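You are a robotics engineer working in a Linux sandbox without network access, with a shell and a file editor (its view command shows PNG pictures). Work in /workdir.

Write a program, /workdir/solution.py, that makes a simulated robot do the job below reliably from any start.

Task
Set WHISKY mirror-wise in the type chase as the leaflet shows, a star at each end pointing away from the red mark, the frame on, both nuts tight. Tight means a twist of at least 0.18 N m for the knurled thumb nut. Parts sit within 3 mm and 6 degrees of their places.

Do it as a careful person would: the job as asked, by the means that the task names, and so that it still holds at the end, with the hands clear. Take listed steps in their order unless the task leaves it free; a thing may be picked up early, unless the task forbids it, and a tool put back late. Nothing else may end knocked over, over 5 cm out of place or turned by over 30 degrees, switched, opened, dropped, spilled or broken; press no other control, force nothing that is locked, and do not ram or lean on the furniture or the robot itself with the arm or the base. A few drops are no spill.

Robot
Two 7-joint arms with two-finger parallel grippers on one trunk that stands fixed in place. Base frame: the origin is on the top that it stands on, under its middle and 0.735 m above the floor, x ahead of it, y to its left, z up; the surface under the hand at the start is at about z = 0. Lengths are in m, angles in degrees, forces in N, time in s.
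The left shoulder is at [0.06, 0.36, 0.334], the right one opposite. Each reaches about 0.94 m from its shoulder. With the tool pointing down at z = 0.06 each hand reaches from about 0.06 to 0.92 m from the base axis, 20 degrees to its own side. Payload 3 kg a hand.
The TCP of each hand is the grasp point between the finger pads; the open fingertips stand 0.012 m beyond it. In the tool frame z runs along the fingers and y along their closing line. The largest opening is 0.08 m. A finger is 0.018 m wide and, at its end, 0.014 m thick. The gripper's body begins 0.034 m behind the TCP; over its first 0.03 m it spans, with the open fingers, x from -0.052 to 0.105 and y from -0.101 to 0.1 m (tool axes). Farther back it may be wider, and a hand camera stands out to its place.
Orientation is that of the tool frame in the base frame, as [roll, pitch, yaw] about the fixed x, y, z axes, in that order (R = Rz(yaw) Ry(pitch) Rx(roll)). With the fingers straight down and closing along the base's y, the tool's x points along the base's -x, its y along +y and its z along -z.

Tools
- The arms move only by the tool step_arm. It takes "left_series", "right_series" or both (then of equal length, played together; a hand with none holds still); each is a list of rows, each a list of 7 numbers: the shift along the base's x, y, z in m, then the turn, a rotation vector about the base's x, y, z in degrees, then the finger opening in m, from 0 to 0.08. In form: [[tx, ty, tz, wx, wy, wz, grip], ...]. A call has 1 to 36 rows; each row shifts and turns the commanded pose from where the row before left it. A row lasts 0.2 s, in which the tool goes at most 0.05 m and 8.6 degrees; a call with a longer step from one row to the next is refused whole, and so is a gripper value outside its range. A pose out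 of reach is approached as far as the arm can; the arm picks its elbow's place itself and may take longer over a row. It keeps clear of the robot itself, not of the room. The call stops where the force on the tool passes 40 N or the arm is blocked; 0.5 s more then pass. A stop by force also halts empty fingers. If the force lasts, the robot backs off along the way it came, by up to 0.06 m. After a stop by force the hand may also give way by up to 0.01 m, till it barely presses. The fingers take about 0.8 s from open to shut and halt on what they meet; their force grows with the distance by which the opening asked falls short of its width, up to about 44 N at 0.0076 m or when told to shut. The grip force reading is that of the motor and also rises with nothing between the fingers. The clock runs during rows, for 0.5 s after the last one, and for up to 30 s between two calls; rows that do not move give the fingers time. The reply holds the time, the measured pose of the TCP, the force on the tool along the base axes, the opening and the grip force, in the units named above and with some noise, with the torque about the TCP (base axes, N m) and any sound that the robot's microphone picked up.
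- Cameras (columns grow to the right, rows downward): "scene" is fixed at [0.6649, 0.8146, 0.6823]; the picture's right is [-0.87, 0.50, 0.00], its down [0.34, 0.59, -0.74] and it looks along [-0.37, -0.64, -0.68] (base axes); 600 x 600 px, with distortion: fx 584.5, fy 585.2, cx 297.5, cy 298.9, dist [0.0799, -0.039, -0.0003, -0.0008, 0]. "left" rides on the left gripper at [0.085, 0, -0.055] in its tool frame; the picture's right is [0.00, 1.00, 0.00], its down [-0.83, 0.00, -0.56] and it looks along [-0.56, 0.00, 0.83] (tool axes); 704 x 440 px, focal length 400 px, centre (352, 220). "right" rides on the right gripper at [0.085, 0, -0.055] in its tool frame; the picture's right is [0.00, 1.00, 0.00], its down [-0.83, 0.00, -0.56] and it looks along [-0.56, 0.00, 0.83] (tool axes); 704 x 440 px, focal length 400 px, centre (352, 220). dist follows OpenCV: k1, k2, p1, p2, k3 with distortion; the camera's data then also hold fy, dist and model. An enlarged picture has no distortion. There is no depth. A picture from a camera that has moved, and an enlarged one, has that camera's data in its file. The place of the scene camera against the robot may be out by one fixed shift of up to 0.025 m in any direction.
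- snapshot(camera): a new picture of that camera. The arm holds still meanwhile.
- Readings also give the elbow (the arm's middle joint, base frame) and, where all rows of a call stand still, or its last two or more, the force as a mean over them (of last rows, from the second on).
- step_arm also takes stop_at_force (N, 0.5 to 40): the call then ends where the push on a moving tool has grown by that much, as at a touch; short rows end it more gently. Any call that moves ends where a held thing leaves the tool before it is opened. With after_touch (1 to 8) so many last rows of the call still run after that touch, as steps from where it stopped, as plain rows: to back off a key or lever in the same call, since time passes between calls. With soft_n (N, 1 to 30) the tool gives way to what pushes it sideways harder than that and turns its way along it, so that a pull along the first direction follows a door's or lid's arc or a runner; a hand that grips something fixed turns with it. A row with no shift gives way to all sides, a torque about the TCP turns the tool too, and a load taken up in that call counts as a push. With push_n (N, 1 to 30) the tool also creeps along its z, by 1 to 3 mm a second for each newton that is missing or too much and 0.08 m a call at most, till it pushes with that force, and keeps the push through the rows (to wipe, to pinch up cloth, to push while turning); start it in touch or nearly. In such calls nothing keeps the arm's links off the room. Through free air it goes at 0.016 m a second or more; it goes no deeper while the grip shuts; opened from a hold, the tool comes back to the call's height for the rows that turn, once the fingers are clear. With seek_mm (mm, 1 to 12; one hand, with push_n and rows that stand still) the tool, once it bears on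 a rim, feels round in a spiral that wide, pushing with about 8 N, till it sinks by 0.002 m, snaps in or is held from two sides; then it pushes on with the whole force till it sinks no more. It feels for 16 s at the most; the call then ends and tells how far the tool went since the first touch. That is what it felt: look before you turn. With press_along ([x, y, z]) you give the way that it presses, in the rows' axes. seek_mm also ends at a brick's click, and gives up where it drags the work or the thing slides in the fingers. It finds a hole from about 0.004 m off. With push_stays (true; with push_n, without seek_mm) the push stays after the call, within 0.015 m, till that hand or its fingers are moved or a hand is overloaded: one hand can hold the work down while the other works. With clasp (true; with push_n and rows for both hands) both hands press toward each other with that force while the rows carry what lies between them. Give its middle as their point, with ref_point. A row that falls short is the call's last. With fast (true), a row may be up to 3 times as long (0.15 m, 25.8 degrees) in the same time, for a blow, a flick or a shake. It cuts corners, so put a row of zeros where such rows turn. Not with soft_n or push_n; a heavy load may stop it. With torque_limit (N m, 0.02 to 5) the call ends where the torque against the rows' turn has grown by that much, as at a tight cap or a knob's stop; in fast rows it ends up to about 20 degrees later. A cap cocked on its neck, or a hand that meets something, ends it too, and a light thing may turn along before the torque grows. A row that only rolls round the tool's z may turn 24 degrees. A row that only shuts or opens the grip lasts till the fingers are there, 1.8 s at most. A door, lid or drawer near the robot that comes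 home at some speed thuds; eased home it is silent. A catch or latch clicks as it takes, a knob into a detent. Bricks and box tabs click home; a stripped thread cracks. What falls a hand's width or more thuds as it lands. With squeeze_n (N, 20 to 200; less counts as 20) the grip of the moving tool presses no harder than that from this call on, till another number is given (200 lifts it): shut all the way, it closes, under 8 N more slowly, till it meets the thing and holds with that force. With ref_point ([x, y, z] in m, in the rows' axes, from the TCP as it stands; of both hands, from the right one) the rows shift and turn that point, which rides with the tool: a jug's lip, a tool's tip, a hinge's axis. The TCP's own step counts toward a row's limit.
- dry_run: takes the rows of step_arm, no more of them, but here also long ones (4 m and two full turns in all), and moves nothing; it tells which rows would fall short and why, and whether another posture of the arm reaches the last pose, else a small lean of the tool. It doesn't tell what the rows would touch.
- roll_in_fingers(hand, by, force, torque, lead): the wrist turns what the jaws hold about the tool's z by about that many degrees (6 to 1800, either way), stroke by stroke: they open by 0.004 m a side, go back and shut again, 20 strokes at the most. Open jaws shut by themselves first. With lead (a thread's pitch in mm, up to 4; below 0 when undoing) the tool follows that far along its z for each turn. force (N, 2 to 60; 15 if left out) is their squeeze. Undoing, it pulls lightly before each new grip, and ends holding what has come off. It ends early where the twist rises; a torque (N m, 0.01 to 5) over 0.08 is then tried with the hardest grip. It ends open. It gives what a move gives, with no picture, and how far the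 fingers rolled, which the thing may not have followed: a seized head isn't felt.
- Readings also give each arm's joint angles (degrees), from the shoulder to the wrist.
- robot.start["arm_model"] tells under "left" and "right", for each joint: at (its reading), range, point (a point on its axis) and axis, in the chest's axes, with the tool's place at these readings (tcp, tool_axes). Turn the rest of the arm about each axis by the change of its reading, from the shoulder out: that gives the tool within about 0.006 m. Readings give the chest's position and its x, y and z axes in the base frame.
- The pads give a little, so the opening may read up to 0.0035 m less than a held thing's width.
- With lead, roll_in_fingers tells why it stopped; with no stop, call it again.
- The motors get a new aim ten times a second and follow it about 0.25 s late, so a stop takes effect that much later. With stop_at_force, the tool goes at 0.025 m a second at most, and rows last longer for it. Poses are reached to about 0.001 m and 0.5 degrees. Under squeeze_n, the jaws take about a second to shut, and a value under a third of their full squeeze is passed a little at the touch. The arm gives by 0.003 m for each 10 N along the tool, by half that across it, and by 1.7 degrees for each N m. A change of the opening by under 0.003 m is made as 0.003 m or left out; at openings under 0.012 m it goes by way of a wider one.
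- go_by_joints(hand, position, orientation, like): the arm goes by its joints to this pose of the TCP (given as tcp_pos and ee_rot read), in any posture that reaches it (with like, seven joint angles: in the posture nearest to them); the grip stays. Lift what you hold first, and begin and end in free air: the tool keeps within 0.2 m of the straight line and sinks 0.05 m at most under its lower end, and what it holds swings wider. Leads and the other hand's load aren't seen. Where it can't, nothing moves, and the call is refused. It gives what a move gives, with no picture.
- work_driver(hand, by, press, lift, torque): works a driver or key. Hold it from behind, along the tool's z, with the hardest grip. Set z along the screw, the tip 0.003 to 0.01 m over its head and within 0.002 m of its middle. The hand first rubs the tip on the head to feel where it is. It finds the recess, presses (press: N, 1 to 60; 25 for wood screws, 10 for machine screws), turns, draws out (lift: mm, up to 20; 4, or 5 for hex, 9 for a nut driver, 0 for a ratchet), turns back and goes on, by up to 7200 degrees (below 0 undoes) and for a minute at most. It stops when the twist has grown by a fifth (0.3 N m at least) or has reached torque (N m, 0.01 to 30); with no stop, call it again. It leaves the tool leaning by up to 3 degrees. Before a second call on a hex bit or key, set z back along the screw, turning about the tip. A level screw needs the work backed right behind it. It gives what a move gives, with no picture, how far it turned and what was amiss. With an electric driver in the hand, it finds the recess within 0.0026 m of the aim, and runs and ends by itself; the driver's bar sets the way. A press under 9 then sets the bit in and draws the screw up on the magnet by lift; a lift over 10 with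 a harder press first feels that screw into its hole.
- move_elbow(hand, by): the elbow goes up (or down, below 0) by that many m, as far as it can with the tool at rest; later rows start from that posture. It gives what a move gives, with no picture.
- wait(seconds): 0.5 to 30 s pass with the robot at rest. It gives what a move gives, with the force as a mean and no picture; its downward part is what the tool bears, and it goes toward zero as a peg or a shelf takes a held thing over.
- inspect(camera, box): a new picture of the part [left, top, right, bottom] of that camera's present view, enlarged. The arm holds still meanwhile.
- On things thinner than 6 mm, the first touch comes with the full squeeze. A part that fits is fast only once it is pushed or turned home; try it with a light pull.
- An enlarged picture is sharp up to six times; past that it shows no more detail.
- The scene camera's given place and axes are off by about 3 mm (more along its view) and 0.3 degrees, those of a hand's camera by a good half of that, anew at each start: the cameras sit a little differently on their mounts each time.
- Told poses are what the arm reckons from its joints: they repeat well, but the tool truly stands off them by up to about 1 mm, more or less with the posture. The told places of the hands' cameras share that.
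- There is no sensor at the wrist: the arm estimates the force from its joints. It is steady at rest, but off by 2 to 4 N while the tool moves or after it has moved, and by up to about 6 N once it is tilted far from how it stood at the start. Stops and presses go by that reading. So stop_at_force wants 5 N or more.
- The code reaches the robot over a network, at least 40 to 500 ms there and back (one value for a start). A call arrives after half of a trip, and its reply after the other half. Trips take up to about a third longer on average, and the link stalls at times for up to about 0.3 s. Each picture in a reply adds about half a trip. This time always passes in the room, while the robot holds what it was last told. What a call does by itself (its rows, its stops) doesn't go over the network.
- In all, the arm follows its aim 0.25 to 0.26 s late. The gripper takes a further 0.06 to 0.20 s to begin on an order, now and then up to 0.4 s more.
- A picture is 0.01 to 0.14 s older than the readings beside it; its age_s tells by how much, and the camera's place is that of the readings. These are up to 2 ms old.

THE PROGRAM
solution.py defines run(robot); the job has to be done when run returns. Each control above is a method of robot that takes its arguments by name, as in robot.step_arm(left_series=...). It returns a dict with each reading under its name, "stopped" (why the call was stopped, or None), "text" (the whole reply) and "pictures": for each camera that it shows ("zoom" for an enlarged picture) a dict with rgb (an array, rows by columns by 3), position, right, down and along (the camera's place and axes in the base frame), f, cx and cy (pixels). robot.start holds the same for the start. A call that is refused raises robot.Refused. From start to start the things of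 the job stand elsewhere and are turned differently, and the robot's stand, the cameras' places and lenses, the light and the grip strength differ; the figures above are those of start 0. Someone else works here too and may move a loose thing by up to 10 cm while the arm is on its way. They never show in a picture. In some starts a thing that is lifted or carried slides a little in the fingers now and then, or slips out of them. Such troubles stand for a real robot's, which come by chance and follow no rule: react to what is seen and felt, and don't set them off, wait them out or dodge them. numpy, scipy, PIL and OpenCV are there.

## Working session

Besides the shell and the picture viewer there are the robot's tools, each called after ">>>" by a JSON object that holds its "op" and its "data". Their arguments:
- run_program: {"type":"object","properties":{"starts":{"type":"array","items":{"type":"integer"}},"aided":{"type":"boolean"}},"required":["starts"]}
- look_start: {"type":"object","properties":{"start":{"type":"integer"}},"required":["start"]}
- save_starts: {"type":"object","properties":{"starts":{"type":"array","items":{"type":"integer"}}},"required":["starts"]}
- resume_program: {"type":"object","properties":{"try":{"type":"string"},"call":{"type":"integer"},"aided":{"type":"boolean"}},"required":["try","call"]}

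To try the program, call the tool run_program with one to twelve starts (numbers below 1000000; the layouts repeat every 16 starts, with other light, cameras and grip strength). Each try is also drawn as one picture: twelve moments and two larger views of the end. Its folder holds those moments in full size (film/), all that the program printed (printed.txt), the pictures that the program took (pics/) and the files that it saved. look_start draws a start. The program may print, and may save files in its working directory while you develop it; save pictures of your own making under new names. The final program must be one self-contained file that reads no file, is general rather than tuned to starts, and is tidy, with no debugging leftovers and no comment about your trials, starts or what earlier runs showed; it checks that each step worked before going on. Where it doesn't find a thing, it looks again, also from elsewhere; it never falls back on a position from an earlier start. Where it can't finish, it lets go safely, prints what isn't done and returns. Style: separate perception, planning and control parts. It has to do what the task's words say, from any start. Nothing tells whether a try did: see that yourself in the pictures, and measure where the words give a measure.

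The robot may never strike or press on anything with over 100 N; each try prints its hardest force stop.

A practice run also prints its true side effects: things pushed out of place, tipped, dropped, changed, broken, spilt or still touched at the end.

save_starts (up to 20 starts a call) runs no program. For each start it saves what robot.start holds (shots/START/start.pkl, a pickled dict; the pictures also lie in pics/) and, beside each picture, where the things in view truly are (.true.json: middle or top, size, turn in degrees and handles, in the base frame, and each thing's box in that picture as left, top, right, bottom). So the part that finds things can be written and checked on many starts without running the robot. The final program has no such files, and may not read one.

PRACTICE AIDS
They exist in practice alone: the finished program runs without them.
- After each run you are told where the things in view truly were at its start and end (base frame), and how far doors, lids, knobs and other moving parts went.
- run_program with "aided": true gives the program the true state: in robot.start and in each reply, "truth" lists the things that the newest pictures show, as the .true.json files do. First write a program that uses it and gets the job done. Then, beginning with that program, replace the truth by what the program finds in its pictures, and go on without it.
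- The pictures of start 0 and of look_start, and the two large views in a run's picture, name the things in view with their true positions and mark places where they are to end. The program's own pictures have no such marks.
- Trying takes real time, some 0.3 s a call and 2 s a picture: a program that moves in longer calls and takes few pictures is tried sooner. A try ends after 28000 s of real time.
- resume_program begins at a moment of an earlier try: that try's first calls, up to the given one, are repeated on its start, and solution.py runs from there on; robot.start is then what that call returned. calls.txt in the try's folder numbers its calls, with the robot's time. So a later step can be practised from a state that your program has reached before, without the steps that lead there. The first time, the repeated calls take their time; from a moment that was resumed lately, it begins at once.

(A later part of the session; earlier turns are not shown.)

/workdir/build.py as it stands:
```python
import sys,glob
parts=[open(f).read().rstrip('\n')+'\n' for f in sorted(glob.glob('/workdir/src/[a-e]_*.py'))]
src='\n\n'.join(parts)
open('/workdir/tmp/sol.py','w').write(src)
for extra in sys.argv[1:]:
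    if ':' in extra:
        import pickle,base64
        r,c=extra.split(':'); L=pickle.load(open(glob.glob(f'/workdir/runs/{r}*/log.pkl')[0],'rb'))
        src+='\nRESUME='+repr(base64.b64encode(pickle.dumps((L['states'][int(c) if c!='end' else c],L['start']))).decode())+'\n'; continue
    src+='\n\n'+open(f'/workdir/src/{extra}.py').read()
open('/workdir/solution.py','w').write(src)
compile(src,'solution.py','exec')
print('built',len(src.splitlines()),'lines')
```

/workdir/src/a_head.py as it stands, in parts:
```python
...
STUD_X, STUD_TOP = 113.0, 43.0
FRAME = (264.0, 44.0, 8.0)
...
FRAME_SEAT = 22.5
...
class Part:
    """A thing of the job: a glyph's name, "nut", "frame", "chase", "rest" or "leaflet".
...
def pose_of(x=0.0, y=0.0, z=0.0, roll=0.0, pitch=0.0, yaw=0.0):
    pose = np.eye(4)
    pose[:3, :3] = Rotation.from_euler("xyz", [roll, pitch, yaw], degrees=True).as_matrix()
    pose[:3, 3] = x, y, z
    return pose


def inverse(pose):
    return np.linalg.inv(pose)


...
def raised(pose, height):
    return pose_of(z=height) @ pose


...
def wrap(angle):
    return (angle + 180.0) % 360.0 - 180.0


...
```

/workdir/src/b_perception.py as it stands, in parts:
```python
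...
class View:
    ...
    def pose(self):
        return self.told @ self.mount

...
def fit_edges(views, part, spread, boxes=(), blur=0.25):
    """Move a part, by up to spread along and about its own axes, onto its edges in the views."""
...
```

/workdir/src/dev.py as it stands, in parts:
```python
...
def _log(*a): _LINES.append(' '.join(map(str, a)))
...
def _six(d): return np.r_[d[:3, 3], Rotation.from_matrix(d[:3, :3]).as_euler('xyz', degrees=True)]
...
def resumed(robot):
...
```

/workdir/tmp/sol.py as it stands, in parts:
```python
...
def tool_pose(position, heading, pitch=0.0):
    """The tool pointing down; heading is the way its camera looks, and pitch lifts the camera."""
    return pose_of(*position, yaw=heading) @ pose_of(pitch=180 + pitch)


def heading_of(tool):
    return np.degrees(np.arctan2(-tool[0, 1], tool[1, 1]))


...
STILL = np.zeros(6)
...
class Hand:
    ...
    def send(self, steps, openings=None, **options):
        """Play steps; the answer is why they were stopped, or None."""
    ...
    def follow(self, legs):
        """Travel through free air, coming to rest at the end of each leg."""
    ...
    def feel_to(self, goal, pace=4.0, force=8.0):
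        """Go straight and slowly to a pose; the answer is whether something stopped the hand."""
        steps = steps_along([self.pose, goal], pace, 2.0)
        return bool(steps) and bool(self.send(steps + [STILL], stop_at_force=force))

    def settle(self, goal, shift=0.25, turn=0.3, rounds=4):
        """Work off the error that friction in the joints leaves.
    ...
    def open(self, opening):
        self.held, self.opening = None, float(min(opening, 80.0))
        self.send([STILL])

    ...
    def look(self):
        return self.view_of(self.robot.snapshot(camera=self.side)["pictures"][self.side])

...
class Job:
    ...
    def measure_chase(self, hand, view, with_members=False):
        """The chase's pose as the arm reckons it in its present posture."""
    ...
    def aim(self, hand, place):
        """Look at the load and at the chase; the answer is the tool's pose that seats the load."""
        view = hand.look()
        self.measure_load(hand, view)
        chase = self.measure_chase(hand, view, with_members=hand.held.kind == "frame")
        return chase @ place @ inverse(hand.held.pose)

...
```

```bash
cd /workdir && cat src/b_perception.py
```

```text
# ======================================================================================
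# Perception
# ======================================================================================

UP = (0.0, 0.0, 1.0)
BRIGHT, DARK, EITHER = 1, -1, 0

# The outcome of an edge fit. For each of the six freedoms, support is the share of the
# telling edges that was found in the pictures.
Fit = namedtuple("Fit", "pose support matches")


class View:
    """A picture with its camera. The mount corrects the camera's told pose."""

    def __init__(self, picture, mount, hidden_by=()):
        axes = np.column_stack([picture["right"], picture["down"], picture["along"]])
        self.told = np.eye(4)
        self.told[:3, :3] = Rotation.from_matrix(axes).as_matrix()
        self.told[:3, 3] = 1000 * np.asarray(picture["position"])
        self.mount = mount
        self.focal = picture["f"]
        self.centre = np.array([picture["cx"], picture["cy"]]) - 0.5
        self.image = cv2.GaussianBlur(np.asarray(picture["rgb"], np.float32), (0, 0), 0.7)
        self.hidden_by = list(hidden_by)

    @property
    def pose(self):
        return self.told @ self.mount

    def project(self, points):
        """Pixels and depths of points in the base frame."""
        local = transform(inverse(self.pose), points)
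        depth = np.maximum(local[..., 2], 1e-3)
        return local[..., :2] / depth[..., None] * self.focal + self.centre, depth

    def shows(self, points, boxes=(), border=2):
        """Which points lie in the picture with no box before them."""
        pixels, _ = self.project(points)
        size = np.array(self.image.shape[1::-1])
        free = np.all((pixels >= border) & (pixels <= size - 1 - border), axis=-1)
        for box in [*self.hidden_by, *boxes]:
            to_box = inverse(box.pose)
            eye = transform(to_box, self.pose[:3, 3])
            ray = transform(to_box, points) - eye
            ray[np.abs(ray) < 1e-9] = 1e-9
            a, b = (box.low + 0.3 - eye) / ray, (box.high - 0.3 - eye) / ray
            enter, leave = np.minimum(a, b).max(axis=-1), np.maximum(a, b).min(axis=-1)
            free &= ~((enter < leave) & (enter < 1) & (leave > 0))
        return free

    def sample(self, pixels):
        return cv2.remap(self.image, pixels.astype(np.float32), None, cv2.INTER_LINEAR,
                         borderMode=cv2.BORDER_REPLICATE)

    def rectify(self, grid, boxes=()):
        """The colours at a grid of points, and where they are valid."""
        pixels, depth = self.project(grid)
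        cell = np.linalg.norm(grid[0, 1] - grid[0, 0]) * self.focal / np.median(depth)
        image = cv2.GaussianBlur(self.image, (0, 0), cell / 3) if 2 < cell < 60 else self.image
        colours = cv2.remap(image, pixels.astype(np.float32), None, cv2.INTER_LINEAR,
                            borderMode=cv2.BORDER_REPLICATE)
        return colours, self.shows(grid, boxes)


def grid_on(plane, half_x, half_y, step):
    """Points on a pose's x-y plane; x grows with the column and y with the row."""
    nx, ny = int(half_x / step), int(half_y / step)
    x, y = np.meshgrid(np.arange(-nx, nx + 1) * step, np.arange(-ny, ny + 1) * step)
    return transform(plane, np.stack([x, y, np.zeros_like(x)], axis=-1))


# ---- Wire models. A row holds a point, its edge's direction, the side from which the edge
# ---- can be seen, and whether the face to its left is the brighter or the darker one.

def edge(start, end, facing=UP, shade=EITHER, spacing=3.0, trim=0.5):
    start, end = np.array(start, float), np.array(end, float)
    length = np.linalg.norm(end - start)
    count = max(1, round(length / spacing))
    along = trim + (np.arange(count) + 0.5) / count * (length - 2 * trim)
    way = (end - start) / length
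    return np.array([[*(start + s * way), *way, *facing, shade] for s in along])


def rectangle(length, width, z, shade=EITHER, spacing=4.0):
    corners = [(sx * length / 2, sy * width / 2, z)
               for sx, sy in ((-1, -1), (1, -1), (1, 1), (-1, 1))]
    return np.vstack([edge(corners[i - 1], corners[i], UP, shade, spacing / (2 - i % 2))
                      for i in range(4)])


def circle(x, radius, z, shade=EITHER, count=16):
    turn = np.arange(count) * 2 * np.pi / count
    return np.array([[x + radius * c, radius * s, z, -s, c, 0, *UP, shade]
                     for c, s in zip(np.cos(turn), np.sin(turn))])


def glyph_edges(kind):
    """The bright relief against the black top: its base on the near side, its top beyond."""
    outline, rows = GLYPHS[kind], []
    for a, b in zip(outline, outline[1:] + outline[:1]):
        if np.hypot(b[0] - a[0], b[1] - a[1]) > 1.5:
            out = np.array([b[1] - a[1], a[0] - b[0], 0.0])
            rows += [edge((*a, BODY_TOP), (*b, BODY_TOP), out, BRIGHT, 1.5, 0.3),
                     edge((*a, GLYPH_TOP), (*b, GLYPH_TOP), -out, BRIGHT, 1.5, 0.3)]
    return np.vstack(rows)


def type_edges(kind):
    half, rows = TYPE_WIDTH[kind] / 2, []
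    for side, end in product((-1, 1), (-1, 1)):
        x, facing = side * half, (side, 0, 0)
        rows += [edge((x, end * BODY_DEPTH / 2, FOOT_TOP + 2),
                      (x, end * BODY_DEPTH / 2, BODY_TOP - 1), facing),
                 edge((x, end * FOOT_DEPTH / 2, 1), (x, end * FOOT_DEPTH / 2, FOOT_TOP - 1), facing),
                 edge((x, 0, 0.2), (x, end * (FOOT_DEPTH / 2 - 1), 0.2), facing, spacing=1.5)]
    top = rectangle(2 * half, BODY_DEPTH, BODY_TOP, DARK, 2.5)
    return np.vstack([glyph_edges(kind), top, *rows])


def chase_edges():
    top, near, far = CHASE[2], CHASE[1] / 2, CHASE[1] / 2 + TAB[1]
    mark = [(-MARK[0], MARK[1], top), (MARK[0], MARK[1], top), (0, MARK[2], top)]
    tab = [(side * TAB[0] / 2, y, TAB[2]) for side, y in ((1, near), (1, far), (-1, far), (-1, near))]
    return np.vstack([rectangle(*CHASE[:2], top), rectangle(*POCKET, top),
                      *(edge(a, b, trim=1.5) for a, b in zip(tab, tab[1:])),
                      circle(STUD_X, 2, STUD_TOP, count=8), circle(-STUD_X, 2, STUD_TOP, count=8),
                      *(edge(mark[i - 1], mark[i], spacing=1.5, trim=1) for i in range(3))])


def frame_edges():
    top = FRAME[2]
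    return np.vstack([rectangle(*FRAME[:2], top), rectangle(*WINDOW, top),
                      circle(STUD_X, FRAME_HOLE, top), circle(-STUD_X, FRAME_HOLE, top)])


def nut_edges():
    knurl = circle(0, NUT_RADIUS, NUT_COLLAR, count=32)
    knurl[:, 6:9] = knurl[:, :3] * (1, 1, 0)
    return np.vstack([circle(0, NUT_FACE, NUT_HEIGHT, count=48),
                      circle(0, NUT_BORE, NUT_HEIGHT, count=24), knurl])


def leaflet_edges():
    half, lean = LEAFLET_WIDTH / 2, pose_of(roll=-LEAFLET_LEAN)
    corners = transform(lean, [(-half, 0, 200), (-half, 0, 3), (half, 0, 3), (half, 0, 200)])
    return np.vstack([edge(a, b, spacing=8) for a, b in zip(corners, corners[1:])])


@lru_cache(maxsize=None)
def edges_of(kind):
    makers = {"chase": chase_edges, "frame": frame_edges, "nut": nut_edges,
              "leaflet": leaflet_edges}
    return makers[kind]() if kind in makers else type_edges(kind)


def model_of(part):
    """The wire model of a part with its members."""
    rows = [edges_of(part.kind)]
    for member in part.members:
        own, turn = edges_of(member.kind), member.pose[:3, :3].T
        rows.append(np.hstack([transform(member.pose, own[:, :3]), own[:, 3:6] @ turn,
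                               own[:, 6:9] @ turn, own[:, 9:]]))
    return np.vstack(rows)


# ---- Fitting a wire model to the edges in pictures

def edge_profiles(view, part, spread, boxes, steps):
    """Edge strength across each visible point of the model, and how the pose moves it."""
    rows = model_of(part)
    turn = part.pose[:3, :3]
    points, way = transform(part.pose, rows[:, :3]), rows[:, 3:6] @ turn.T
    faces_eye = np.sum((rows[:, 6:9] @ turn.T) * (view.pose[:3, 3] - points), axis=1) > 0
    own = [] if part.kind in ("nut", "leaflet") else boxes_of(part)
    own += [box for member in members_of(part) for box in boxes_of(member)]
    seen = faces_eye & view.shows(points, [*own, *boxes], border=4)
    if not seen.any():
        return None
    rows, points, way = rows[seen], points[seen], way[seen]
    pixels, depth = view.project(points)
    tangent = view.project(points + 0.1 * way)[0] - pixels
    tangent /= np.linalg.norm(tangent, axis=1, keepdims=True) + 1e-9
    normal = np.column_stack([tangent[:, 1], -tangent[:, 0]])
    per_mm = view.focal / depth
    slopes = np.column_stack([
        np.sum((view.project(transform(part.pose @ pose_of(*nudge), rows[:, :3]))[0] - pixels)
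               * normal, axis=1) / per_mm / 0.01 for nudge in 0.01 * np.eye(6)])
    reach = np.max(np.linalg.norm(slopes * spread, axis=1)) + 1.0
    offsets = np.linspace(-reach, reach, steps)
    across = pixels[:, None] + (offsets * per_mm[:, None])[..., None] * normal[:, None]
    change = sum(view.sample(across + k * tangent[:, None] + 0.7 * normal[:, None])
                 - view.sample(across + k * tangent[:, None] - 0.7 * normal[:, None])
                 for k in (-2, -1, 0, 1, 2)) / 7
    strength = np.linalg.norm(change, axis=2) / np.sqrt(3)
    strength[change.sum(axis=2) * rows[:, 9:] < 0] = 0
    left, mid, right = strength[:, :-2], strength[:, 1:-1], strength[:, 2:]
    weight = np.where((mid > left) & (mid >= right), mid ** 2 / (mid ** 2 + 3.0 ** 2), 0)
    bend = np.minimum(left - 2 * mid + right, -1e-6)
    place = offsets[1:-1] + np.clip((left - right) / (2 * bend), -1, 1) * (offsets[1] - offsets[0])
    best = np.argsort(-weight, axis=1)[:, :12]
    return dict(local=rows[:, :3], pixels=pixels, normal=normal, per_mm=per_mm, slopes=slopes,
                place=np.take_along_axis(place, best, 1), weight=np.take_along_axis(weight, best, 1))


def agreement(found, moves, blur):
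    """For each move of the pose and each point: how well an edge lies at the moved point."""
    miss = (moves @ found["slopes"].T)[..., None] - found["place"]
    return found["weight"] * np.exp(-0.5 * (miss / blur) ** 2)


def best_move(found, spread, blur):
    """Search the whole spread for the move that lays most points on edges."""
    random = np.random.default_rng(0)
    reach = np.abs(found["place"]).max()
    offsets = np.linspace(-reach, reach, 161)
    width = max(blur, reach / 5)
    moves = np.vstack([np.zeros(6), random.uniform(-1, 1, (1500, 6)) * spread])
    scale = np.sqrt(np.mean(found["slopes"] ** 2, axis=0)) + 1e-9
    rows = np.arange(len(found["slopes"]))
    for _ in range(5):
        miss = offsets[:, None, None] - found["place"]
        table = (found["weight"] * np.exp(-0.5 * (miss / width) ** 2)).max(axis=2)
        index = np.rint((moves @ found["slopes"].T + reach) / (offsets[1] - offsets[0]))
        score = table[np.clip(index, 0, 160).astype(int), rows].sum(axis=1)
        leaders = moves[np.argsort(-score)[:40]]
        scatter = random.normal(size=(1000, 6)) * np.minimum(width / scale, spread)
        scatter *= random.random((1000, 6)) < 0.5
        moves = np.vstack([leaders, np.clip(np.repeat(leaders, 25, 0) + scatter, -spread, spread)])
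        width = max(blur, width * 0.6)
    return moves[0]


def fit_edges(views, part, spread, boxes=(), blur=0.25):
    """Move a part, by up to spread along and about its own axes, onto its edges in the views."""
    spread = np.asarray(spread, float)
    pose, support, matches = part.pose, np.zeros(6), []
    for coarse in (True, False):
        each = [(view, edge_profiles(view, replace(part, pose=pose), spread * coarse, boxes,
                                     160 if coarse else 40)) for view in views]
        each = [(view, one) for view, one in each if one]
        if not each:
            return Fit(pose, np.zeros(6), [])
        found = {key: np.concatenate([one[key] for _, one in each]) for key in each[0][1]}
        slopes, rows = found["slopes"], np.arange(len(found["slopes"]))
        move = best_move(found, spread, blur) if coarse else np.zeros(6)
        stiffness = np.diag((blur / np.maximum(spread, 1e-6)) ** 2)
        for width in blur * np.array([2, 1.5, 1, 1, 1]):
            fits = agreement(found, move, width)
            weight, place = fits.max(axis=1), found["place"][rows, fits.argmax(axis=1)]
            move = np.linalg.solve(slopes.T * weight @ slopes + stiffness, slopes.T @ (weight * place))
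        pose = pose @ pose_of(*move)
        support = weight @ slopes ** 2 / (np.sum(slopes ** 2, axis=0) + 1.0)
        targets = found["pixels"] + (place * found["per_mm"])[:, None] * found["normal"]
        ends = np.cumsum([len(one["local"]) for _, one in each])[:-1]
        pieces = [np.split(column, ends) for column in (
            found["local"], targets, found["normal"] / found["per_mm"][:, None], weight)]
        matches = list(zip([view for view, _ in each], *pieces))
    return Fit(pose, support, matches)


def calibrate(fits, mount):
    """The camera's mount and the part's pose that explain fits made from several sides."""
    values, pose = np.zeros(9), fits[0].pose

    def misses(values):
        rows = [values[3:] * (0.3, 0.3, 0.3, 2.5, 2.5, 2.5)]
        for view, local, targets, normal, weight in (m for fit in fits for m in fit.matches):
            view.mount = mount @ pose_of(*values[3:])
            placed = transform(pose @ pose_of(*values[:2], yaw=values[2]), local)
            rows.append(np.sqrt(weight) * np.sum((view.project(placed)[0] - targets) * normal, 1))
        return np.concatenate(rows)

    for _ in range(3):
        now = misses(values)
        slopes = np.column_stack([(misses(values + 0.01 * e) - now) / 0.01 for e in np.eye(9)])
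        values -= np.linalg.lstsq(slopes, now, rcond=None)[0]
    scatter = np.sqrt(np.mean(misses(values) ** 2))
    return mount @ pose_of(*values[3:]), pose @ pose_of(*values[:2], yaw=values[2]), scatter


# ---- Finding things in pictures from above

def peaks_of(image, radius, least, most=60):
    """Rows and columns of an image's local maxima, highest first."""
    top = cv2.dilate(image, np.ones((2 * radius + 1,) * 2, np.uint8))
    rows, columns = np.nonzero((image == top) & (image > least))
    order = np.argsort(-image[rows, columns])[:most]
    return list(zip(rows[order], columns[order]))


def filled(outline, yaw, half, step):
    """A turned outline, drawn smoothly on a square grid."""
    size, fine = 2 * half + 1, 8
    points = transform(pose_of(yaw=yaw), [(x, y, 0) for x, y in outline])[:, :2]
    canvas = np.zeros((size * fine, size * fine), np.uint8)
    cv2.fillPoly(canvas, [np.rint(((points / step + half + 0.5) * fine - 0.5) * 16).astype(np.int32)],
                 255, shift=4)
    return cv2.resize(canvas, (size, size), interpolation=cv2.INTER_AREA).astype(np.float32) / 255


def oblong(length, width, x=0.0, y=0.0):
    return [(x + sx * length / 2, y + sy * width / 2)
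            for sx, sy in ((-1, -1), (1, -1), (1, 1), (-1, 1))]


@lru_cache(maxsize=None)
def glyph_bank():
    """Each glyph on its black top at every turn, on a 1 mm grid, ready for correlation."""
    labels, patterns, masks = [], [], []
    for kind, outline in GLYPHS.items():
        for yaw in range(0, PERIOD.get(kind, 360), 6):
            mask = filled(oblong(TYPE_WIDTH[kind] - 1.5, BODY_DEPTH - 1), yaw, 17, 1.0).ravel()
            pattern = cv2.GaussianBlur(filled(outline, yaw, 17, 1.0), (0, 0), 0.7).ravel()
            pattern = pattern - pattern @ mask / mask.sum()
            labels.append((kind, yaw))
            patterns.append(pattern * mask / np.sqrt(pattern ** 2 @ mask))
            masks.append(mask)
    return labels, np.array(patterns), np.array(masks)


def read_glyph(view, x, y, base=0.0, reach=5):
    """The type that best explains the picture round a place; it stands at the height base."""
    grid = grid_on(pose_of(x, y, base + GLYPH_TOP - 0.7), 17 + reach, 17 + reach, 1.0)
    colours, valid = view.rectify(grid)
    grey = np.sqrt(colours[..., :2].mean(axis=2))
    patches = np.lib.stride_tricks.sliding_window_view(grey - grey.mean(), (35, 35)).reshape(-1, 35 * 35)
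    labels, patterns, masks = glyph_bank()
    spread = patches ** 2 @ masks.T - (patches @ masks.T) ** 2 / masks.sum(axis=1)
    scores = patches @ patterns.T / np.sqrt(spread + 0.05 * masks.sum(axis=1))
    place, best = np.unravel_index(scores.argmax(), scores.shape)
    row, column = divmod(place, 2 * reach + 1)
    whole = valid[row + 9:row + 26, column + 9:column + 26].all()
    kind, yaw = labels[best]
    return Part(kind, pose_of(x + column - reach, y + row - reach, base, yaw=yaw),
                float(scores[place, best]) * whole)


def ground_of(view, z, step):
    """A grid at the height z that covers the near part of what a view shows."""
    size = np.array(view.image.shape[1::-1])
    rays = (np.array([(0, 0), (1, 0), (0, 1), (1, 1)]) * size - view.centre) / view.focal
    rays = np.column_stack([rays, np.ones(4)]) @ view.pose[:3, :3].T
    eye = view.pose[:3, 3]
    drop = eye[2] - z
    reach = rays[:, :2] * drop / np.maximum(-rays[:, 2:], np.linalg.norm(rays[:, :2], axis=1)[:, None] / 1.6)
    low, high = reach.min(axis=0), reach.max(axis=0)
    return grid_on(pose_of(*(eye[:2] + (low + high) / 2), z), *((high - low) / 2 + 2 * step), step)


def disc(radius, inner=-1.0):
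    span = np.arange(-int(radius), int(radius) + 1)
    distance = np.hypot(*np.meshgrid(span, span))
    shape = ((distance <= radius) & (distance > inner)).astype(np.float32)
    return shape / shape.sum()


def mean_over(image, kernel):
    return cv2.filter2D(image, -1, kernel, borderType=cv2.BORDER_REPLICATE)


def find_types(view, base=0.0):
    """The upright types in a view."""
    grid = ground_of(view, base + GLYPH_TOP - 0.7, 1.0)
    colours, valid = view.rectify(grid)
    level = np.log(colours[..., :2].mean(axis=2) + 8)
    detail = np.abs(level - cv2.GaussianBlur(level, (0, 0), 2.0))
    busy = mean_over(np.minimum(detail, 0.3), disc(8)) * valid
    found = [read_glyph(view, *grid[spot][:2], base) for spot in peaks_of(busy, 5, 0.05)]
    fits = [(part, fit_edges([view], part, (1.5, 1.5, 0, 0, 0, 5), blur=0.35))
            for part in distinct(found) if part.score > 0.72]
    return [Part(part.kind, fit.pose, part.score + fit.support[:2].mean())
            for part, fit in fits if fit.support[:2].min() > 0.38]


def tints(colours):
    """How much bluer and how much redder than the wooden top each colour is."""
    red, green, blue = np.moveaxis(np.log(colours + 4), -1, 0)
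    return blue - red, red - green


def find_nuts(view, base=0.0):
    """The nuts in a view: even grey discs with a dark bore and an edge all round."""
    grid = ground_of(view, base + NUT_HEIGHT, 1.0)
    colours, valid = view.rectify(grid)
    level = np.log(colours.mean(axis=2) + 8)
    ring = disc(10.5, 5.0)
    face = mean_over(level, ring)
    rough = np.sqrt(np.maximum(mean_over(level ** 2, ring) - face ** 2, 0))
    bore = face - mean_over(level, disc(2.0))
    grey = (mean_over(tints(colours)[0], ring) > -0.55) & (bore > 0.6) & (rough < 0.25)
    score = bore / (rough + 0.08) * grey * (mean_over(valid.astype(np.float32), disc(12)) > 0.97)
    found = []
    for spot in peaks_of(score.astype(np.float32), 8, 2.0, 8):
        guess = Part("nut", pose_of(*grid[spot][:2], base))
        fit = fit_edges([view], guess, (1.5, 1.5, 0, 0, 0, 0), blur=0.6)
        found.append(Part("nut", fit.pose, float(fit.support[:2].min())))
    return distinct([part for part in found if part.score > 0.3])


def distinct(parts, gap=12.0):
    """Of the parts found at one place, the best."""
    kept = []
    for part in sorted(parts, key=lambda part: -part.score):
        if all(apart(part.pose, other.pose) > gap for other in kept):
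            kept.append(part)
    return kept


def top_view(views, z, step):
    """The views joined on a level grid; each cell comes from the steepest view of it."""
    corners = np.vstack([ground_of(view, z, 50)[::1, ::1].reshape(-1, 3) for view in views])
    low, high = corners.min(axis=0), corners.max(axis=0)
    grid = grid_on(pose_of(*(low + high) / 2), *((high - low) / 2)[:2], step)
    joined, nearest = np.zeros(grid.shape, np.float32), np.full(grid.shape[:2], np.inf)
    for view in views:
        colours, valid = view.rectify(grid)
        slant = np.linalg.norm(grid[..., :2] - view.pose[:2, 3], axis=-1) / view.pose[2, 3]
        better = valid & (slant < nearest)
        joined[better], nearest[better] = colours[better], slant[better]
    return grid, joined, np.isfinite(nearest)


def find_shape(grid, likeness, valid, inside, outside, turns):
    """Where outlines lie best: likeness is to be high in the one set and low in the other."""
    step = np.linalg.norm(grid[0, 1] - grid[0, 0])
    half = int(np.linalg.norm(np.vstack(inside + outside), axis=1).max() / step) + 1
    signed = ((likeness - 0.5) * valid).astype(np.float32)
    best, pose = -np.inf, None
    for yaw in turns:
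        high, low = (sum(filled(outline, yaw, half, step) for outline in outlines)
                     for outlines in (inside, outside))
        score = cv2.filter2D(signed, -1, high / high.sum() - low / low.sum(),
                             borderType=cv2.BORDER_CONSTANT)
        spot = np.unravel_index(score.argmax(), score.shape)
        if score[spot] > best:
            best, pose = float(score[spot]), pose_of(*grid[spot][:2], yaw=yaw)
    return pose, best


def material_maps(views, z, step=3.0):
    """A level grid, where it is seen, and how grey, how red and how light each cell is."""
    grid, colours, valid = top_view(views, z, step)
    cool, red = tints(colours)
    light = np.log(colours.mean(axis=2) + 4)
    warm = valid & (cool <= np.median(cool[valid]))
    return (grid, valid, np.clip((cool - np.median(cool[warm]) - 0.2) / 0.3, 0, 1),
            np.clip((red - np.median(red[warm]) - 0.25) / 0.25, 0, 1), light - np.median(light[warm]))


def find_chase(views):
    """The chase: a grey bar with a tab on one side and the red mark on the other."""
    grid, valid, grey, red, _ = material_maps(views, CHASE[2])
    length, width = CHASE[:2]
    inside = [oblong(length - 6, 6, y=side * (width / 2 - 4)) for side in (-1, 1)]
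    outside = [oblong(length, 8, y=side * (width / 2 + 8)) for side in (-1, 1)]
    outside += 3 * [oblong(8, width, x=side * (length / 2 + 8)) for side in (-1, 1)]
    inside += 3 * [oblong(8, width - 6, x=side * (length / 2 - 6)) for side in (-1, 1)]
    pose, score = find_shape(grid, grey, valid, inside, outside, range(0, 180, 3))
    fit = fit_edges(views, Part("chase", pose), (6, 6, 0, 0, 0, 2.5), blur=0.6)
    poses = [fit.pose, fit.pose @ pose_of(yaw=180)]
    marks = [redness(views, transform(pose, [(0, -24.5, CHASE[2])])) for pose in poses]
    if score < 0.45 or abs(marks[0] - marks[1]) < 0.3:
        return None
    return Part("chase", poses[int(np.argmax(marks))], score)


def redness(views, points):
    """The mean redness at some points, over the views that show them."""
    seen = [tints(view.sample(view.project(points)[0][None]))[1][0][view.shows(points)]
            for view in views]
    seen = np.concatenate(seen)
    return float(seen.mean()) if len(seen) else 0.0


def find_frame(views, base=REST[2]):
    """The frame: an orange bar with a long window."""
    grid, valid, _, red, _ = material_maps(views, base + FRAME[2])
    length, width = FRAME[:2]
    inside = [oblong(length - 4, 7, y=side * 16.5) for side in (-1, 1)]
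    inside += [oblong(36, width - 4, x=side * 111) for side in (-1, 1)]
    outside = [oblong(length, 8, y=side * (width / 2 + 9)) for side in (-1, 1)]
    outside += 3 * [oblong(8, width, x=side * (length / 2 + 9)) for side in (-1, 1)]
    pose, score = find_shape(grid, red, valid, inside, outside, range(0, 180, 3))
    if score < 0.5:
        return None
    fit = fit_edges(views, Part("frame", raised(pose, base)), (6, 6, 0, 0, 0, 2.5), blur=0.6)
    return Part("frame", fit.pose, score)


def find_leaflet(views):
    """The leaflet, by the line along which its white sheet stands on the wood."""
    grid, valid, grey, _, light = material_maps(views, 0.0, 4.0)
    paper = grey * np.clip((light + 0.6) / 0.3, 0, 1)
    inside = [oblong(LEAFLET_WIDTH - 10, 10, y=9)]
    outside = [oblong(LEAFLET_WIDTH, 12, y=-10)]
    outside += 3 * [oblong(24, 10, x=side * (LEAFLET_WIDTH / 2 + 22), y=9) for side in (-1, 1)]
    pose, score = find_shape(grid, paper, valid, inside, outside, range(0, 360, 3))
    if score < 0.5:
        return None
    return Part("leaflet", fit_edges(views, Part("leaflet", pose), (12, 8, 0, 0, 0, 2.5), blur=1.0).pose, score)
```

```bash
cd /workdir && cat src/c_planning.py; cat src/x1.py; cat tmp/p.sh; cat tmp/ed.py; ls runs
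```

```text
# ======================================================================================
# Planning
# ======================================================================================

CAMERA_DOWN = 34.0       # the pitch at which a hand's camera looks straight down
CAMERA = pose_of(85, 0, -55, pitch=-CAMERA_DOWN) @ pose_of(yaw=90)    # in the tool's axes
HOVER = 100.0            # height of the TCP for close looks and for travel
FRAME_GRIP_X = 22.0      # the frame is held off its middle, so that one end of its window is in view
STROKE = 80.0            # a nut is turned by this much at a time, so the fingers miss the stars
JAW_PLAY = 18.0          # the fingers open by this much more than the part is wide
FINGER_WIDTH, FINGER_TIP = 18.0, 12.0

# A way to take a part: the hand, the part's pose, the tool's pose in the part's axes, the width
# between the fingers, and whether the part can go to its place as it is then held.
Grasp = namedtuple("Grasp", "side pose grip width direct")


def tool_pose(position, heading, pitch=0.0):
    """The tool pointing down; heading is the way its camera looks, and pitch lifts the camera."""
    return pose_of(*position, yaw=heading) @ pose_of(pitch=180 + pitch)


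def heading_of(tool):
    return np.degrees(np.arctan2(-tool[0, 1], tool[1, 1]))


def pitch_of(tool):
    return np.degrees(np.arctan2(tool[2, 0], -tool[2, 2]))


def camera_over(x, y, z, heading, pitch=CAMERA_DOWN):
    """The tool's pose that puts its camera at a place."""
    return tool_pose((x, y, z), heading, pitch) @ pose_of(*-CAMERA[:3, 3])


def at_height(tool, z):
    return raised(tool, z - tool[2, 3])


class Kinematics:
    """One arm's joints, from the robot's own model. It plans with the elbow upright."""

    def __init__(self, model, chest, tool):
        self.home, self.limits = np.array(model["at"], float), np.array(model["range"], float)
        self.points = transform(chest, 1000 * np.array(model["point"]))
        self.axes = np.array(model["axis"]) @ chest[:3, :3].T
        self.axes /= np.linalg.norm(self.axes, axis=1, keepdims=True)
        self.tool, self.shoulder = tool, self.points[1]
        self.roll_sense = -np.sign(self.axes[6] @ tool[:3, 2])
        self.limits[3, 0] = max(self.limits[3, 0], 32.0)    # short of the stretched arm

    def forward(self, joints):
        """The tool's pose, and a point and the direction of each joint's axis."""
        turns = Rotation.from_rotvec(self.axes * (joints - self.home)[:, None], degrees=True).as_matrix()
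        motion, points, axes = np.eye(4), [], []
        for point, axis, turn in zip(self.points, self.axes, turns):
            points.append(motion[:3, :3] @ point + motion[:3, 3])
            axes.append(motion[:3, :3] @ axis)
            link = np.eye(4)
            link[:3, :3], link[:3, 3] = turn, point - turn @ point
            motion = motion @ link
        return motion @ self.tool, np.array(points), np.array(axes)

    def polar(self, tool):
        """Bearing and distance of a pose from the shoulder, seen from above."""
        x, y = tool[:2, 3] - self.shoulder[:2]
        return np.degrees(np.arctan2(y, x)), np.hypot(x, y)

    def posture(self, goal):
        """Joint angles for a pose, or None."""
        swing = wrap(self.polar(goal)[0] - self.polar(self.tool)[0])
        joints = self.home.copy()
        joints[0] += np.sign(self.axes[0, 2]) * swing
        joints[6] += self.roll_sense * wrap(heading_of(goal) - heading_of(self.tool) - swing)
        for _ in range(25):
            tool, points, axes = self.forward(joints)
            miss = np.r_[difference(tool, goal), -joints[2]]
            if np.abs(miss).max() < 0.2:
                middle = self.limits[6].mean()
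                joints[6] = middle + wrap(joints[6] - middle)
                return joints
            slopes = np.vstack([np.radians(np.cross(axes, tool[:3, 3] - points).T), axes.T, np.eye(7)[2]])
            change = np.linalg.solve(slopes.T @ slopes + 1e-3 * np.eye(7), slopes.T @ miss)
            joints += change * min(1.0, 25 / np.abs(change).max())
        return None

    def roll_room(self, goal):
        """How far the wrist's last joint stays from its stops at a pose."""
        joints = self.posture(goal)
        return -1.0 if joints is None else min(joints[6] - self.limits[6, 0], self.limits[6, 1] - joints[6])

    def room(self, goal):
        """How far the joints stay from their limits at a pose; below 0 it is out of reach."""
        joints = self.posture(goal)
        if joints is None:
            return -1.0
        room = np.minimum(joints - self.limits[:, 0], self.limits[:, 1] - joints)
        room[3] *= 5     # the elbow may fold nearly all the way
        room[6] -= 8     # the wrist must not come near its stop
        return float(room.min())


def surface_points(box, spacing):
    spans = [np.linspace(low, high, int(np.ceil((high - low) / spacing)) + 1)
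             for low, high in zip(box.low, box.high)]
    points = np.stack(np.meshgrid(*spans), axis=-1).reshape(-1, 3)
    return transform(box.pose, points[np.any((points == box.low) | (points == box.high), axis=1)])


@lru_cache(maxsize=None)
def hand_points(opening):
    """Points on the fingers, the gripper, its camera and the wrist, in the tool's axes."""
    tool = np.eye(4)
    body = [block(tool, 44, 202, -34, -103), block(tool, 30, 34, -45, -82, x=-37),
            block(tool, 90, 32, -49, -85, x=67), block(tool, 100, 100, -108, -250)]
    return np.vstack([surface_points(box, 5) for box in finger_boxes(tool, opening)]
                     + [surface_points(box, 15) for box in body])


def gap_between(points, boxes):
    """The least distance from some points to some boxes."""
    middle = points.mean(axis=0)
    radius, gap = np.linalg.norm(points - middle, axis=1).max(), 100.0

    def distances(box, points):
        local = transform(inverse(box.pose), points)
        return np.linalg.norm(np.maximum(np.maximum(box.low - local, local - box.high), 0), axis=-1)

    for box in boxes:
        if distances(box, middle) < radius + gap:
            gap = min(gap, distances(box, points).min())
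    return gap


class Scene:
    """What is known of the things on the top."""

    def __init__(self, shoulders):
        self.chase = self.leaflet = self.rest = None
        self.loose = []      # parts that are yet to be fitted
        self.standing = [shoulder[:2] for shoulder in shoulders]    # places known to be on the top
        self.pillars = [(np.zeros(2), 70.0, 0.0)]    # the robot's own body: axis, radius, lower end
        self.pillars += [(shoulder[:2], *size) for shoulder in shoulders for size in ((100.0, 0.0), (135.0, 235.0))]

    def boxes(self, but=()):
        parts = [self.chase, self.leaflet, self.rest, *self.loose]
        parts += members_of(self.chase) if self.chase else []
        return [box for part in parts if part and part not in but for box in boxes_of(part)]

    def clearance(self, tool, opening, but=(), held=None):
        """How near the hand, with what it holds, comes to the top and to the things on it."""
        points = transform(tool, hand_points(round(opening)))
        if held:
            load = boxes_of(Part(held.kind, tool @ held.pose))
            points = np.vstack([points, *(surface_points(box, 8) for box in load)])
        return min(points[:, 2].min() + 5, gap_between(points, self.boxes(but)))

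    def body_gap(self, tool):
        """How near the hand comes to the robot's own body."""
        points = transform(tool, hand_points(80))
        return min(np.maximum(np.linalg.norm(points[:, :2] - axis, axis=1) - radius, low - points[:, 2]).min()
                   for axis, radius, low in self.pillars)


def slot_of(index):
    """The pose of a type in the chase's axes, with the line packed against the right end."""
    taken = sum(TYPE_WIDTH[kind] for kind in LINE[:index])
    x = POCKET[0] / 2 - taken - TYPE_WIDTH[LINE[index]] / 2
    return pose_of(x, 0, POCKET_FLOOR)


def swing_between(arm, start, goal, roll, lead):
    """Poses on an arc round the shoulder, with the wrist turning the way that its stop allows.

    With a lead of 1 the wrist turns first, with -1 last, and with 0 all the way along.
    """
    (bearing, radius), (end_bearing, end_radius) = arm.polar(start), arm.polar(goal)
    swing = wrap(end_bearing - bearing)
    expected = swing + arm.roll_sense * (arm.posture(goal)[6] - roll)
    turn = expected + wrap(heading_of(goal) - heading_of(start) - expected)
    first = np.array([bearing, radius, start[2, 3], heading_of(start), pitch_of(start)])
    change = np.array([swing, end_radius - radius, goal[2, 3] - start[2, 3], turn,
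                       pitch_of(goal) - pitch_of(start)])
    poses = []
    for share in np.linspace(0, 1, 13)[1:-1]:
        shares = share + lead * min(share, 1 - share) * np.array([-1, -1, -1, 1, 1])
        bearing, radius, z, heading, pitch = first + shares * change
        spot = transform(pose_of(*arm.shoulder[:2], z, yaw=bearing), (radius, 0, 0))
        poses.append(tool_pose(spot, heading, pitch))
    return [start, *poses, goal]


def plan_routes(arm, scene, start, roll, goal, opening, held=None):
    """Ways from one pose to another that miss the things on the top; each is a list of legs."""
    allowed = min(12.0, *(scene.clearance(end, opening, held=held) - 1 for end in (start, goal)))
    for height, lead in product((HOVER - 5, 160, 240, 330), (0, 1, -1)):
        ends = [at_height(end, max(end[2, 3], height)) for end in (start, goal)]
        if arm.posture(ends[1]) is None:
            continue
        arc = swing_between(arm, *ends, roll, lead)
        if all(arm.room(pose) > -0.5 for pose in arc[2:-1:2]) and all(
                scene.clearance(pose, opening, held=held) >= allowed for pose in arc):
            yield [[start, arc[0]], arc, [arc[-1], goal]]


def grips_for(kind):
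    """Tool poses in a part's axes, the least leaning first, each with the width that it holds."""
    if kind == "frame":
        return [(pose_of(yaw=yaw) @ tool_pose((-FRAME_GRIP_X, 0, 14), 0), FRAME[1]) for yaw in (0, 180)]
    grips = []
    for pitch in (0, 15, -15, 30, -30, 45, -45):
        if kind == "nut":
            grips += [(tool_pose((0, 0, 16 + abs(pitch) / 15), heading, pitch), 2 * NUT_RADIUS)
                      for heading in (0, 180)]
            continue
        # The fingers must not stand out on the side where the type's neighbour will be.
        reach = FINGER_WIDTH / 2 + FINGER_TIP * np.sin(np.radians(abs(pitch))) + 1.7
        x = min(0.0, TYPE_WIDTH[kind] / 2 - reach) if abs(pitch) < 20 else 0.0
        grips += [(tool_pose((x, 0, 32), heading, pitch), BODY_DEPTH) for heading in (0, 180)]
        grips += [(tool_pose((0, 0, 32), heading, pitch), TYPE_WIDTH[kind]) for heading in (90, 270)]
    return grips


def reach_at(arm, tool):
    """The joints' room at a pose and at the hovering height over it."""
    room = arm.room(tool)
    return min(room, arm.room(at_height(tool, HOVER))) if room > 0 else room


def room_to_fit(arm, kind, goal, grip):
    """The joints' room while a part that is held in some way is fitted at a pose."""
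    if abs(grip[1, 1]) < 0.9 or abs(pitch_of(grip)) > (1 if kind == "nut" else 20):
        return -1.0
    turns = (-STROKE / 2, STROKE / 2) if kind == "nut" else (0,)
    return min(reach_at(arm, goal @ pose_of(yaw=turn) @ grip) for turn in turns)


def plan_grasps(arms, scene, part, place, most_lean=90.0):
    """The ways to take a part, best first; the best ones bring it straight to its place."""
    ranked = []
    for (grip, width), side in product(grips_for(part.kind), arms):
        lean = abs(pitch_of(grip))
        if lean > most_lean or (lean > 5 and sum(worth > 150 for worth, _ in ranked) > 1):
            break
        end_room = room_to_fit(arms[side], part.kind, scene.chase.pose @ place, grip)
        direct = end_room > 15
        for pose in twins_of(part):
            tool = pose @ grip
            room = reach_at(arms[side], tool)
            if room < 4:
                continue
            gap = min(scene.clearance(at_height(tool, z), width + JAW_PLAY, but=(part, scene.rest))
                      for z in np.linspace(tool[2, 3], HOVER, 3))
            body_gap = min(scene.body_gap(tool), scene.body_gap(at_height(tool, HOVER)))
            if gap < 1.5 or body_gap < -40:
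                continue
            worth = min(room, 30) / 2 + 3 * min(gap, 12) - lean + 8 * (side == "left")
            worth += min(body_gap, 20) - 150 * (body_gap < 0) - 5 * (abs(grip[1, 1]) < 0.9)
            worth += direct * (100 + min(end_room, 30) / 2)
            ranked.append((worth, Grasp(side, pose, grip, width, direct)))
    return [grasp for _, grasp in sorted(ranked, key=lambda pair: -pair[0])]


def plan_set_down(arms, scene, side, held, place):
    """A free pose on the top where a held part can be left, and taken straight to its place."""
    middle = np.mean([arm.shoulder for arm in arms.values()], axis=0)
    spots = [scene.chase.pose @ pose_of(x, y) for x in range(-320, 321, 40) for y in range(-280, 1, 40)]
    for spot in sorted(spots, key=lambda spot: apart(spot, scene.chase.pose) + apart(spot, pose_of(*middle)) / 2):
        if gap_between(spot[None, :3, 3], scene.boxes()) < 50 or not on_top(scene, spot):
            continue
        bearing = arms[side].polar(spot)[0]
        for turn in (0, 180, 45, 225, -45, 135, 90, 270):
            pose = pose_of(*spot[:2, 3], yaw=bearing + turn)
            tool = pose @ inverse(held.pose)
            if reach_at(arms[side], tool) < 20 or scene.clearance(tool, 50) < 7 or scene.body_gap(at_height(tool, HOVER)) < 20:
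                continue
            grasps = plan_grasps(arms, scene, Part(held.kind, pose), place, most_lean=1)
            if grasps and grasps[0].direct:
                return pose
    return None


def on_top(scene, spot):
    """Whether a spot lies among the places where things were seen to stand."""
    corners = cv2.convexHull(np.array(scene.standing, np.float32))
    return cv2.pointPolygonTest(corners, tuple(map(float, spot[:2, 3])), True) > 0
def experiment(robot):
    job=Job(robot); L,R=job.hands['left'],job.hands['right']
    def st(tag,h=R): _log('RES',tag,f"t{h.readings['clock']:.1f}",h.pose[:3,3].round(),round(heading_of(h.pose)),np.round(h.read('joint angles')).astype(int).tolist(),np.round(1000*np.array(h.read('elbow'))).tolist())
    def slow(goal,h=R):
        legs=next(plan_routes(h.arm,job.scene,h.pose,h.read('joint angles')[6],goal,80))
        arc=legs[1]
        for a,b in zip(arc[::2],arc[2::2]):
            h.send(steps_along([h.pose,b],35,7.5)); st('  .',h)
    def elbow(by,h=R):
        rep=robot.move_elbow(hand=h.side,by=by); h.readings.update(rep); st(f'elbow {by}',h); _log('RES',rep['text'][:160].replace('\n',' '))
    def joints(goal,h=R,like=None):
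        like=h.arm.posture(goal) if like is None else like
        rep=robot.go_by_joints(hand=h.side,position=(goal[:3,3]/1000).tolist(),orientation=Rotation.from_matrix(goal[:3,:3]).as_euler('xyz',degrees=True).tolist(),like=like.tolist())
        h.readings.update(rep); st(f'joints {like.round()}',h); _log('RES',rep['text'][:200].replace('\n',' '))
    job.park(R); job.park(L); st('park')
    job.travel(R,tool_pose((457,300,100),65)); st('c1')
    slow(tool_pose((457,300,100),135)); slow(tool_pose((457,300,100),204)); st('c3')
    slow(tool_pose((276,337,100),81)); st('star')
    elbow(0.3)
    R.send([STILL]*5); st('still')
    R.follow([[R.pose,at_height(R.pose,60)]]); st('down')
    R.follow([[R.pose,at_height(R.pose,100)]]); st('up')
    slow(tool_pose((403,247,100),45)); st('chase')
    elbow(0.3)
    joints(tool_pose((276,337,100),81))
    joints(tool_pose((403,247,100),225))
    joints(tool_pose((359,-220,480),25))
    joints(tool_pose((403,247,100),45))
#!/bin/bash
# compact view of a run's log:  p.sh NNN[_startS] [cols]
d=$(ls -d /workdir/runs/$1* | head -1)
sed -e 's/<do<run//; s/<set_type<do//; s/<set_type//; s/<attempt//; s/ q\[[^]]*\]//; s/; the commanded pose now.*//; s/  */ /g; s/\[ /[/g; s/ \]/]/g; s/ tilt 0//; s/load@chase/@/; s/ Tz[-0-9.]*//; s/measure_/m_/' "$d/log.txt" | grep -v ' view [0-9]' | cut -c1-${2:-200}
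import os; os.chdir('/workdir')
A,B,C,D,E,V=['src/'+n for n in('a_head.py','b_perception.py','c_planning.py','d_control.py','e_job.py','dev.py')]
def sub(f,a,b,n=1):
    s=open(f).read(); assert s.count(a)>=1,(f,a); open(f,'w').write(s.replace(a,b) if n==0 else s.replace(a,b,n))
def between(f,a,b,new):
    s=open(f).read(); i=s.index(a); j=s.index(b,i) if b else len(s); open(f,'w').write(s[:i]+new+s[j:])
002_start1
003_start0
004_start0
005_start0
006_start0
007_start0
008_start1
008_start6
009_start3
011_start0
012_start0
013_start0
014_start0
015_start16
015_start17
015_start18
015_start19
015_start20
015_start21
015_start22
015_start23
016_start24
016_start25
016_start26
016_start27
016_start28
016_start29
016_start30
016_start31
017_start1
018_start1
019_start1
```

```bash
cd /workdir && ls runs/019_start1 runs/019_start1/film; tail -30 runs/019_start1/log.txt | cut -c1-260; tail -5 runs/019_start1/calls.txt | cut -c1-300
```

```text
runs/019_start1:
calls.txt
film
film.png
log.pkl
log.txt
pics
printed.txt
solution.py

runs/019_start1/film:
00_0s.png
01_33s.png
02_57s.png
03_79s.png
04_106s.png
05_130s.png
06_166s.png
07_204s.png
08_254s.png
09_321s.png
10_379s.png
11_463s.png
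   fit79 nut measure_load<aim<set_nut move [-6.34  0.26  4.42 -0.   -0.18  0.  ] support [0.8  0.87 0.84 0.52 0.46 0.  ] truth -3.9 -2.6 5.0 yaw 12.7 tilt 0
   fit80 chase measure_chase<aim<set_nut move [0.26 0.23 0.19 0.   0.   0.03] support [0.76 0.92 0.77 0.8  0.84 0.94] truth 1.4 0.6 0.2 yaw -0.1 tilt 0
#272 462s l feel_to<set_nut<do n7 [373.  217.7  74.5] h-135.3 p-0.1 F[0.8, 1.7, 0.9] Tz-0.01 w25.4 q[-33, 7, 51, 164, -27, 12, -92] load@chase [112.73  -0.24  62.91  -0.    -0.28  -0.23] 
#273 view 49 look<aim<set_nut f400
   fit81 nut measure_load<aim<set_nut move [ 0.01  0.27 -0.26 -0.   -0.02 -0.  ] support [0.81 0.89 0.85 0.53 0.46 0.  ] truth -3.9 -2.6 4.7 yaw 12.7 tilt 0
   fit82 chase measure_chase<aim<set_nut move [ 0.05 -0.03 -0.15  0.    0.   -0.  ] support [0.66 0.93 0.75 0.75 0.83 0.95] truth 1.4 0.5 -0.2 yaw -0.1 tilt 0
PRINT Traceback (most recent call last):
  File "solution.py", line 1546, in run
    try: globals().get('experiment', _run)(_Robot(robot))
         ~~~~~~~~~~~~~~~~~~~~~~~~~~~~~~~~~^^^^^^^^^^^^^^^
  File "solution.py", line 1457, in run
    Job(robot).do()
    ~~~~~~~~~~~~~^^
  File "solution.py", line 1452, in do
    self.set_nut(side)
    ~~~~~~~~~~~~^^^^^^
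  File "solution.py", line 1443, in set_nut
    raise Stuck("stop here")
<run_path>.Stuck: stop here

fitted star [75.98  0.28 11.   -0.    0.   -0.05]
fitted W [49.92  0.33 11.   -0.    0.   -0.22]
fitted H [23.01 -0.4  11.   -0.    0.    0.13]
fitted I [ 3.79 -0.33 11.    0.    0.   -0.24]
fitted S [-12.47  -0.12  11.     0.    -0.     0.35]
fitted K [-31.23   0.02  11.     0.     0.    -0.24]
fitted Y [-53.69   0.11  11.     0.    -0.     0.14]
fitted star [-74.87  -0.1   11.     0.    -0.     0.25]
fitted frame [ 1.49  0.69 22.   -0.   -0.    0.08]
real time 347 cpu 25
269 457.8 s dry_run
270 459.9 s step_arm
271 460.1 s snapshot
272 462.4 s step_arm
273 462.6 s snapshot
```

View /workdir/start0/pics/000_scene.png

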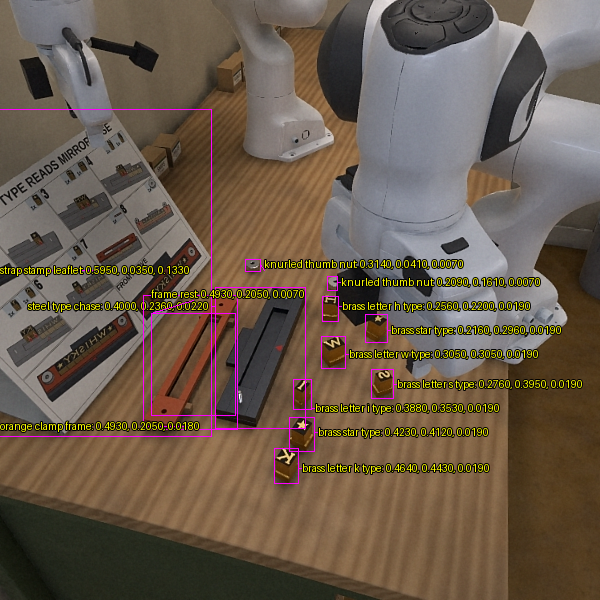

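```bash
cd /workdir && cat > src/x1.py <<'EOF'
def experiment(robot):
    job=resumed(robot); hand=job.hands['left']; S=job.scene
    def txt(tag): _log('RES',tag,hand.readings['text'][:420].replace('\n',' | '))
    place = pose_of(STUD_X, 0, FRAME_SEAT + FRAME[2])
    tool = job.aim(hand, place)
    over = STUD_TOP - place[2, 3] + 1.5
    hand.feel_to(raised(tool, over + 4), 4.0)
    tool = job.aim(hand, place)
    _log('RES held', _six(hand.held.pose))
    hand.feel_to(raised(tool, over), 1.0)
    hand.settle(raised(tool, over), 0.3, 1.0, 4)
    r=hand.feel_to(raised(tool, 3), 1.0, 6.0); txt(f'down {r}')
    stud=(S.chase.pose@place)[:3,3]; heading=heading_of(hand.pose)
    def nut_z():
        v=hand.look(); ch=job.measure_chase(hand,v)
        f=fit_edges([v],Part('nut',ch@pose_of(STUD_X,0,34)),(0.3,0.3,5,1,1,0))
        _log('RES nut',_six(inverse(ch)@f.pose),f.support, 'chase',_six(ch), 'tcp-stud', (inverse(ch)@hand.pose)[:3,3]-(STUD_X,0,0), [ (t['centre'],t['yaw'],t['tilt']) for t in DEV['truth'] if 'nut' in t['name']])
    def roll(a,n): return [np.array([0,0,0,0,0,a/n])]*n
    hand.send(roll(-40,4)+[STILL],torque_limit=0.3); txt('first')
    hand.open(36); txt('open')
    hand.follow([[hand.pose,tool_pose((*stud[:2],49.5),heading)]]); nut_z()
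    for k in range(32):
        if k==8: hand.settle(tool_pose((*stud[:2],47),heading_of(hand.pose)),0.3,1,2)
        a=wrap(heading+40-heading_of(hand.pose)); n=int(np.ceil(abs(a)/21))
        hand.opening=0.0
        hand.send(roll(a,n)+[STILL]*2,[36.]*(n+1)+[0.],squeeze_n=20)
        r=hand.send(roll(-80,5)+[STILL],torque_limit=0.25)
        if k<2 or r: txt(f'stroke {k} {r}')
        hand.open(36)
        if k%4==3 or r:
            hand.send(roll(wrap(heading-heading_of(hand.pose)),3)+[STILL]); nut_z()
        if r: break
EOF
python3 build.py dev 019:end x1
```

```text
built 1612 lines
```

>>> {"op": "resume_program", "data": {"try": "019_start1", "call": 273, "aided": true}}

```text
start 1: the program ran to its end; ended at 506 s after 24 calls; force stops 0; side effects: none; picture: runs/020_start1/film.png
truly, at the start (base frame, m): steel type chase middle [0.466, 0.295, 0.022], turned -135.0 degrees; brass star type middle [0.276, 0.34, 0.019], turned -99.0 degrees; brass letter y type middle [0.29, 0.236, 0.019], turned -129.0 degrees; brass letter k type middle [0.66, 0.487, 0.019], turned -132.0 degrees; brass letter s type middle [0.381, 0.332, 0.019], turned 126.0 degrees; brass letter i type middle [0.485, 0.523, 0.019], turned 15.0 degrees; brass letter h type middle [0.285, 0.177, 0.019], turned -56.0 degrees; brass letter w type middle [0.405, 0.398, 0.019], turned -29.0 degrees; brass star type middle [0.5, 0.438, 0.019], turned 162.0 degrees; orange clamp frame middle [0.604, 0.272, 0.018], turned -136.0 degrees; knurled thumb nut middle [0.352, 0.174, 0.007], turned -46.0 degrees; knurled thumb nut middle [0.356, 0.109, 0.007], turned -162.0 degrees; strap stamp leaflet middle [0.701, 0.123, 0.133], turned -131.0 degrees; small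 carton of rivets middle [0.543, -0.178, 0.025], turned -131.0 degrees; small carton of burrs middle [0.488, -0.234, 0.033], turned -136.0 degrees; frame rest middle [0.604, 0.272, 0.007], turned -136.0 degrees
truly, at the end (base frame, m): steel type chase middle [0.465, 0.295, 0.022], turned -135.0 degrees; brass star type middle [0.405, 0.249, 0.03], turned -135.0 degrees; brass letter h type middle [0.442, 0.287, 0.03], turned 45.0 degrees; brass letter w type middle [0.423, 0.267, 0.03], turned -135.0 degrees; orange clamp frame middle [0.458, 0.302, 0.027], turned 45.0 degrees; knurled thumb nut middle [0.427, 0.112, 0.007], turned -49.0 degrees; knurled thumb nut middle [0.466, 0.172, 0.007], turned 47.0 degrees; frame rest middle [0.604, 0.272, 0.007], turned -136.0 degrees; strap stamp leaflet middle [0.701, 0.123, 0.133], turned -131.0 degrees; small carton of rivets middle [0.543, -0.178, 0.025], turned -131.0 degrees
```

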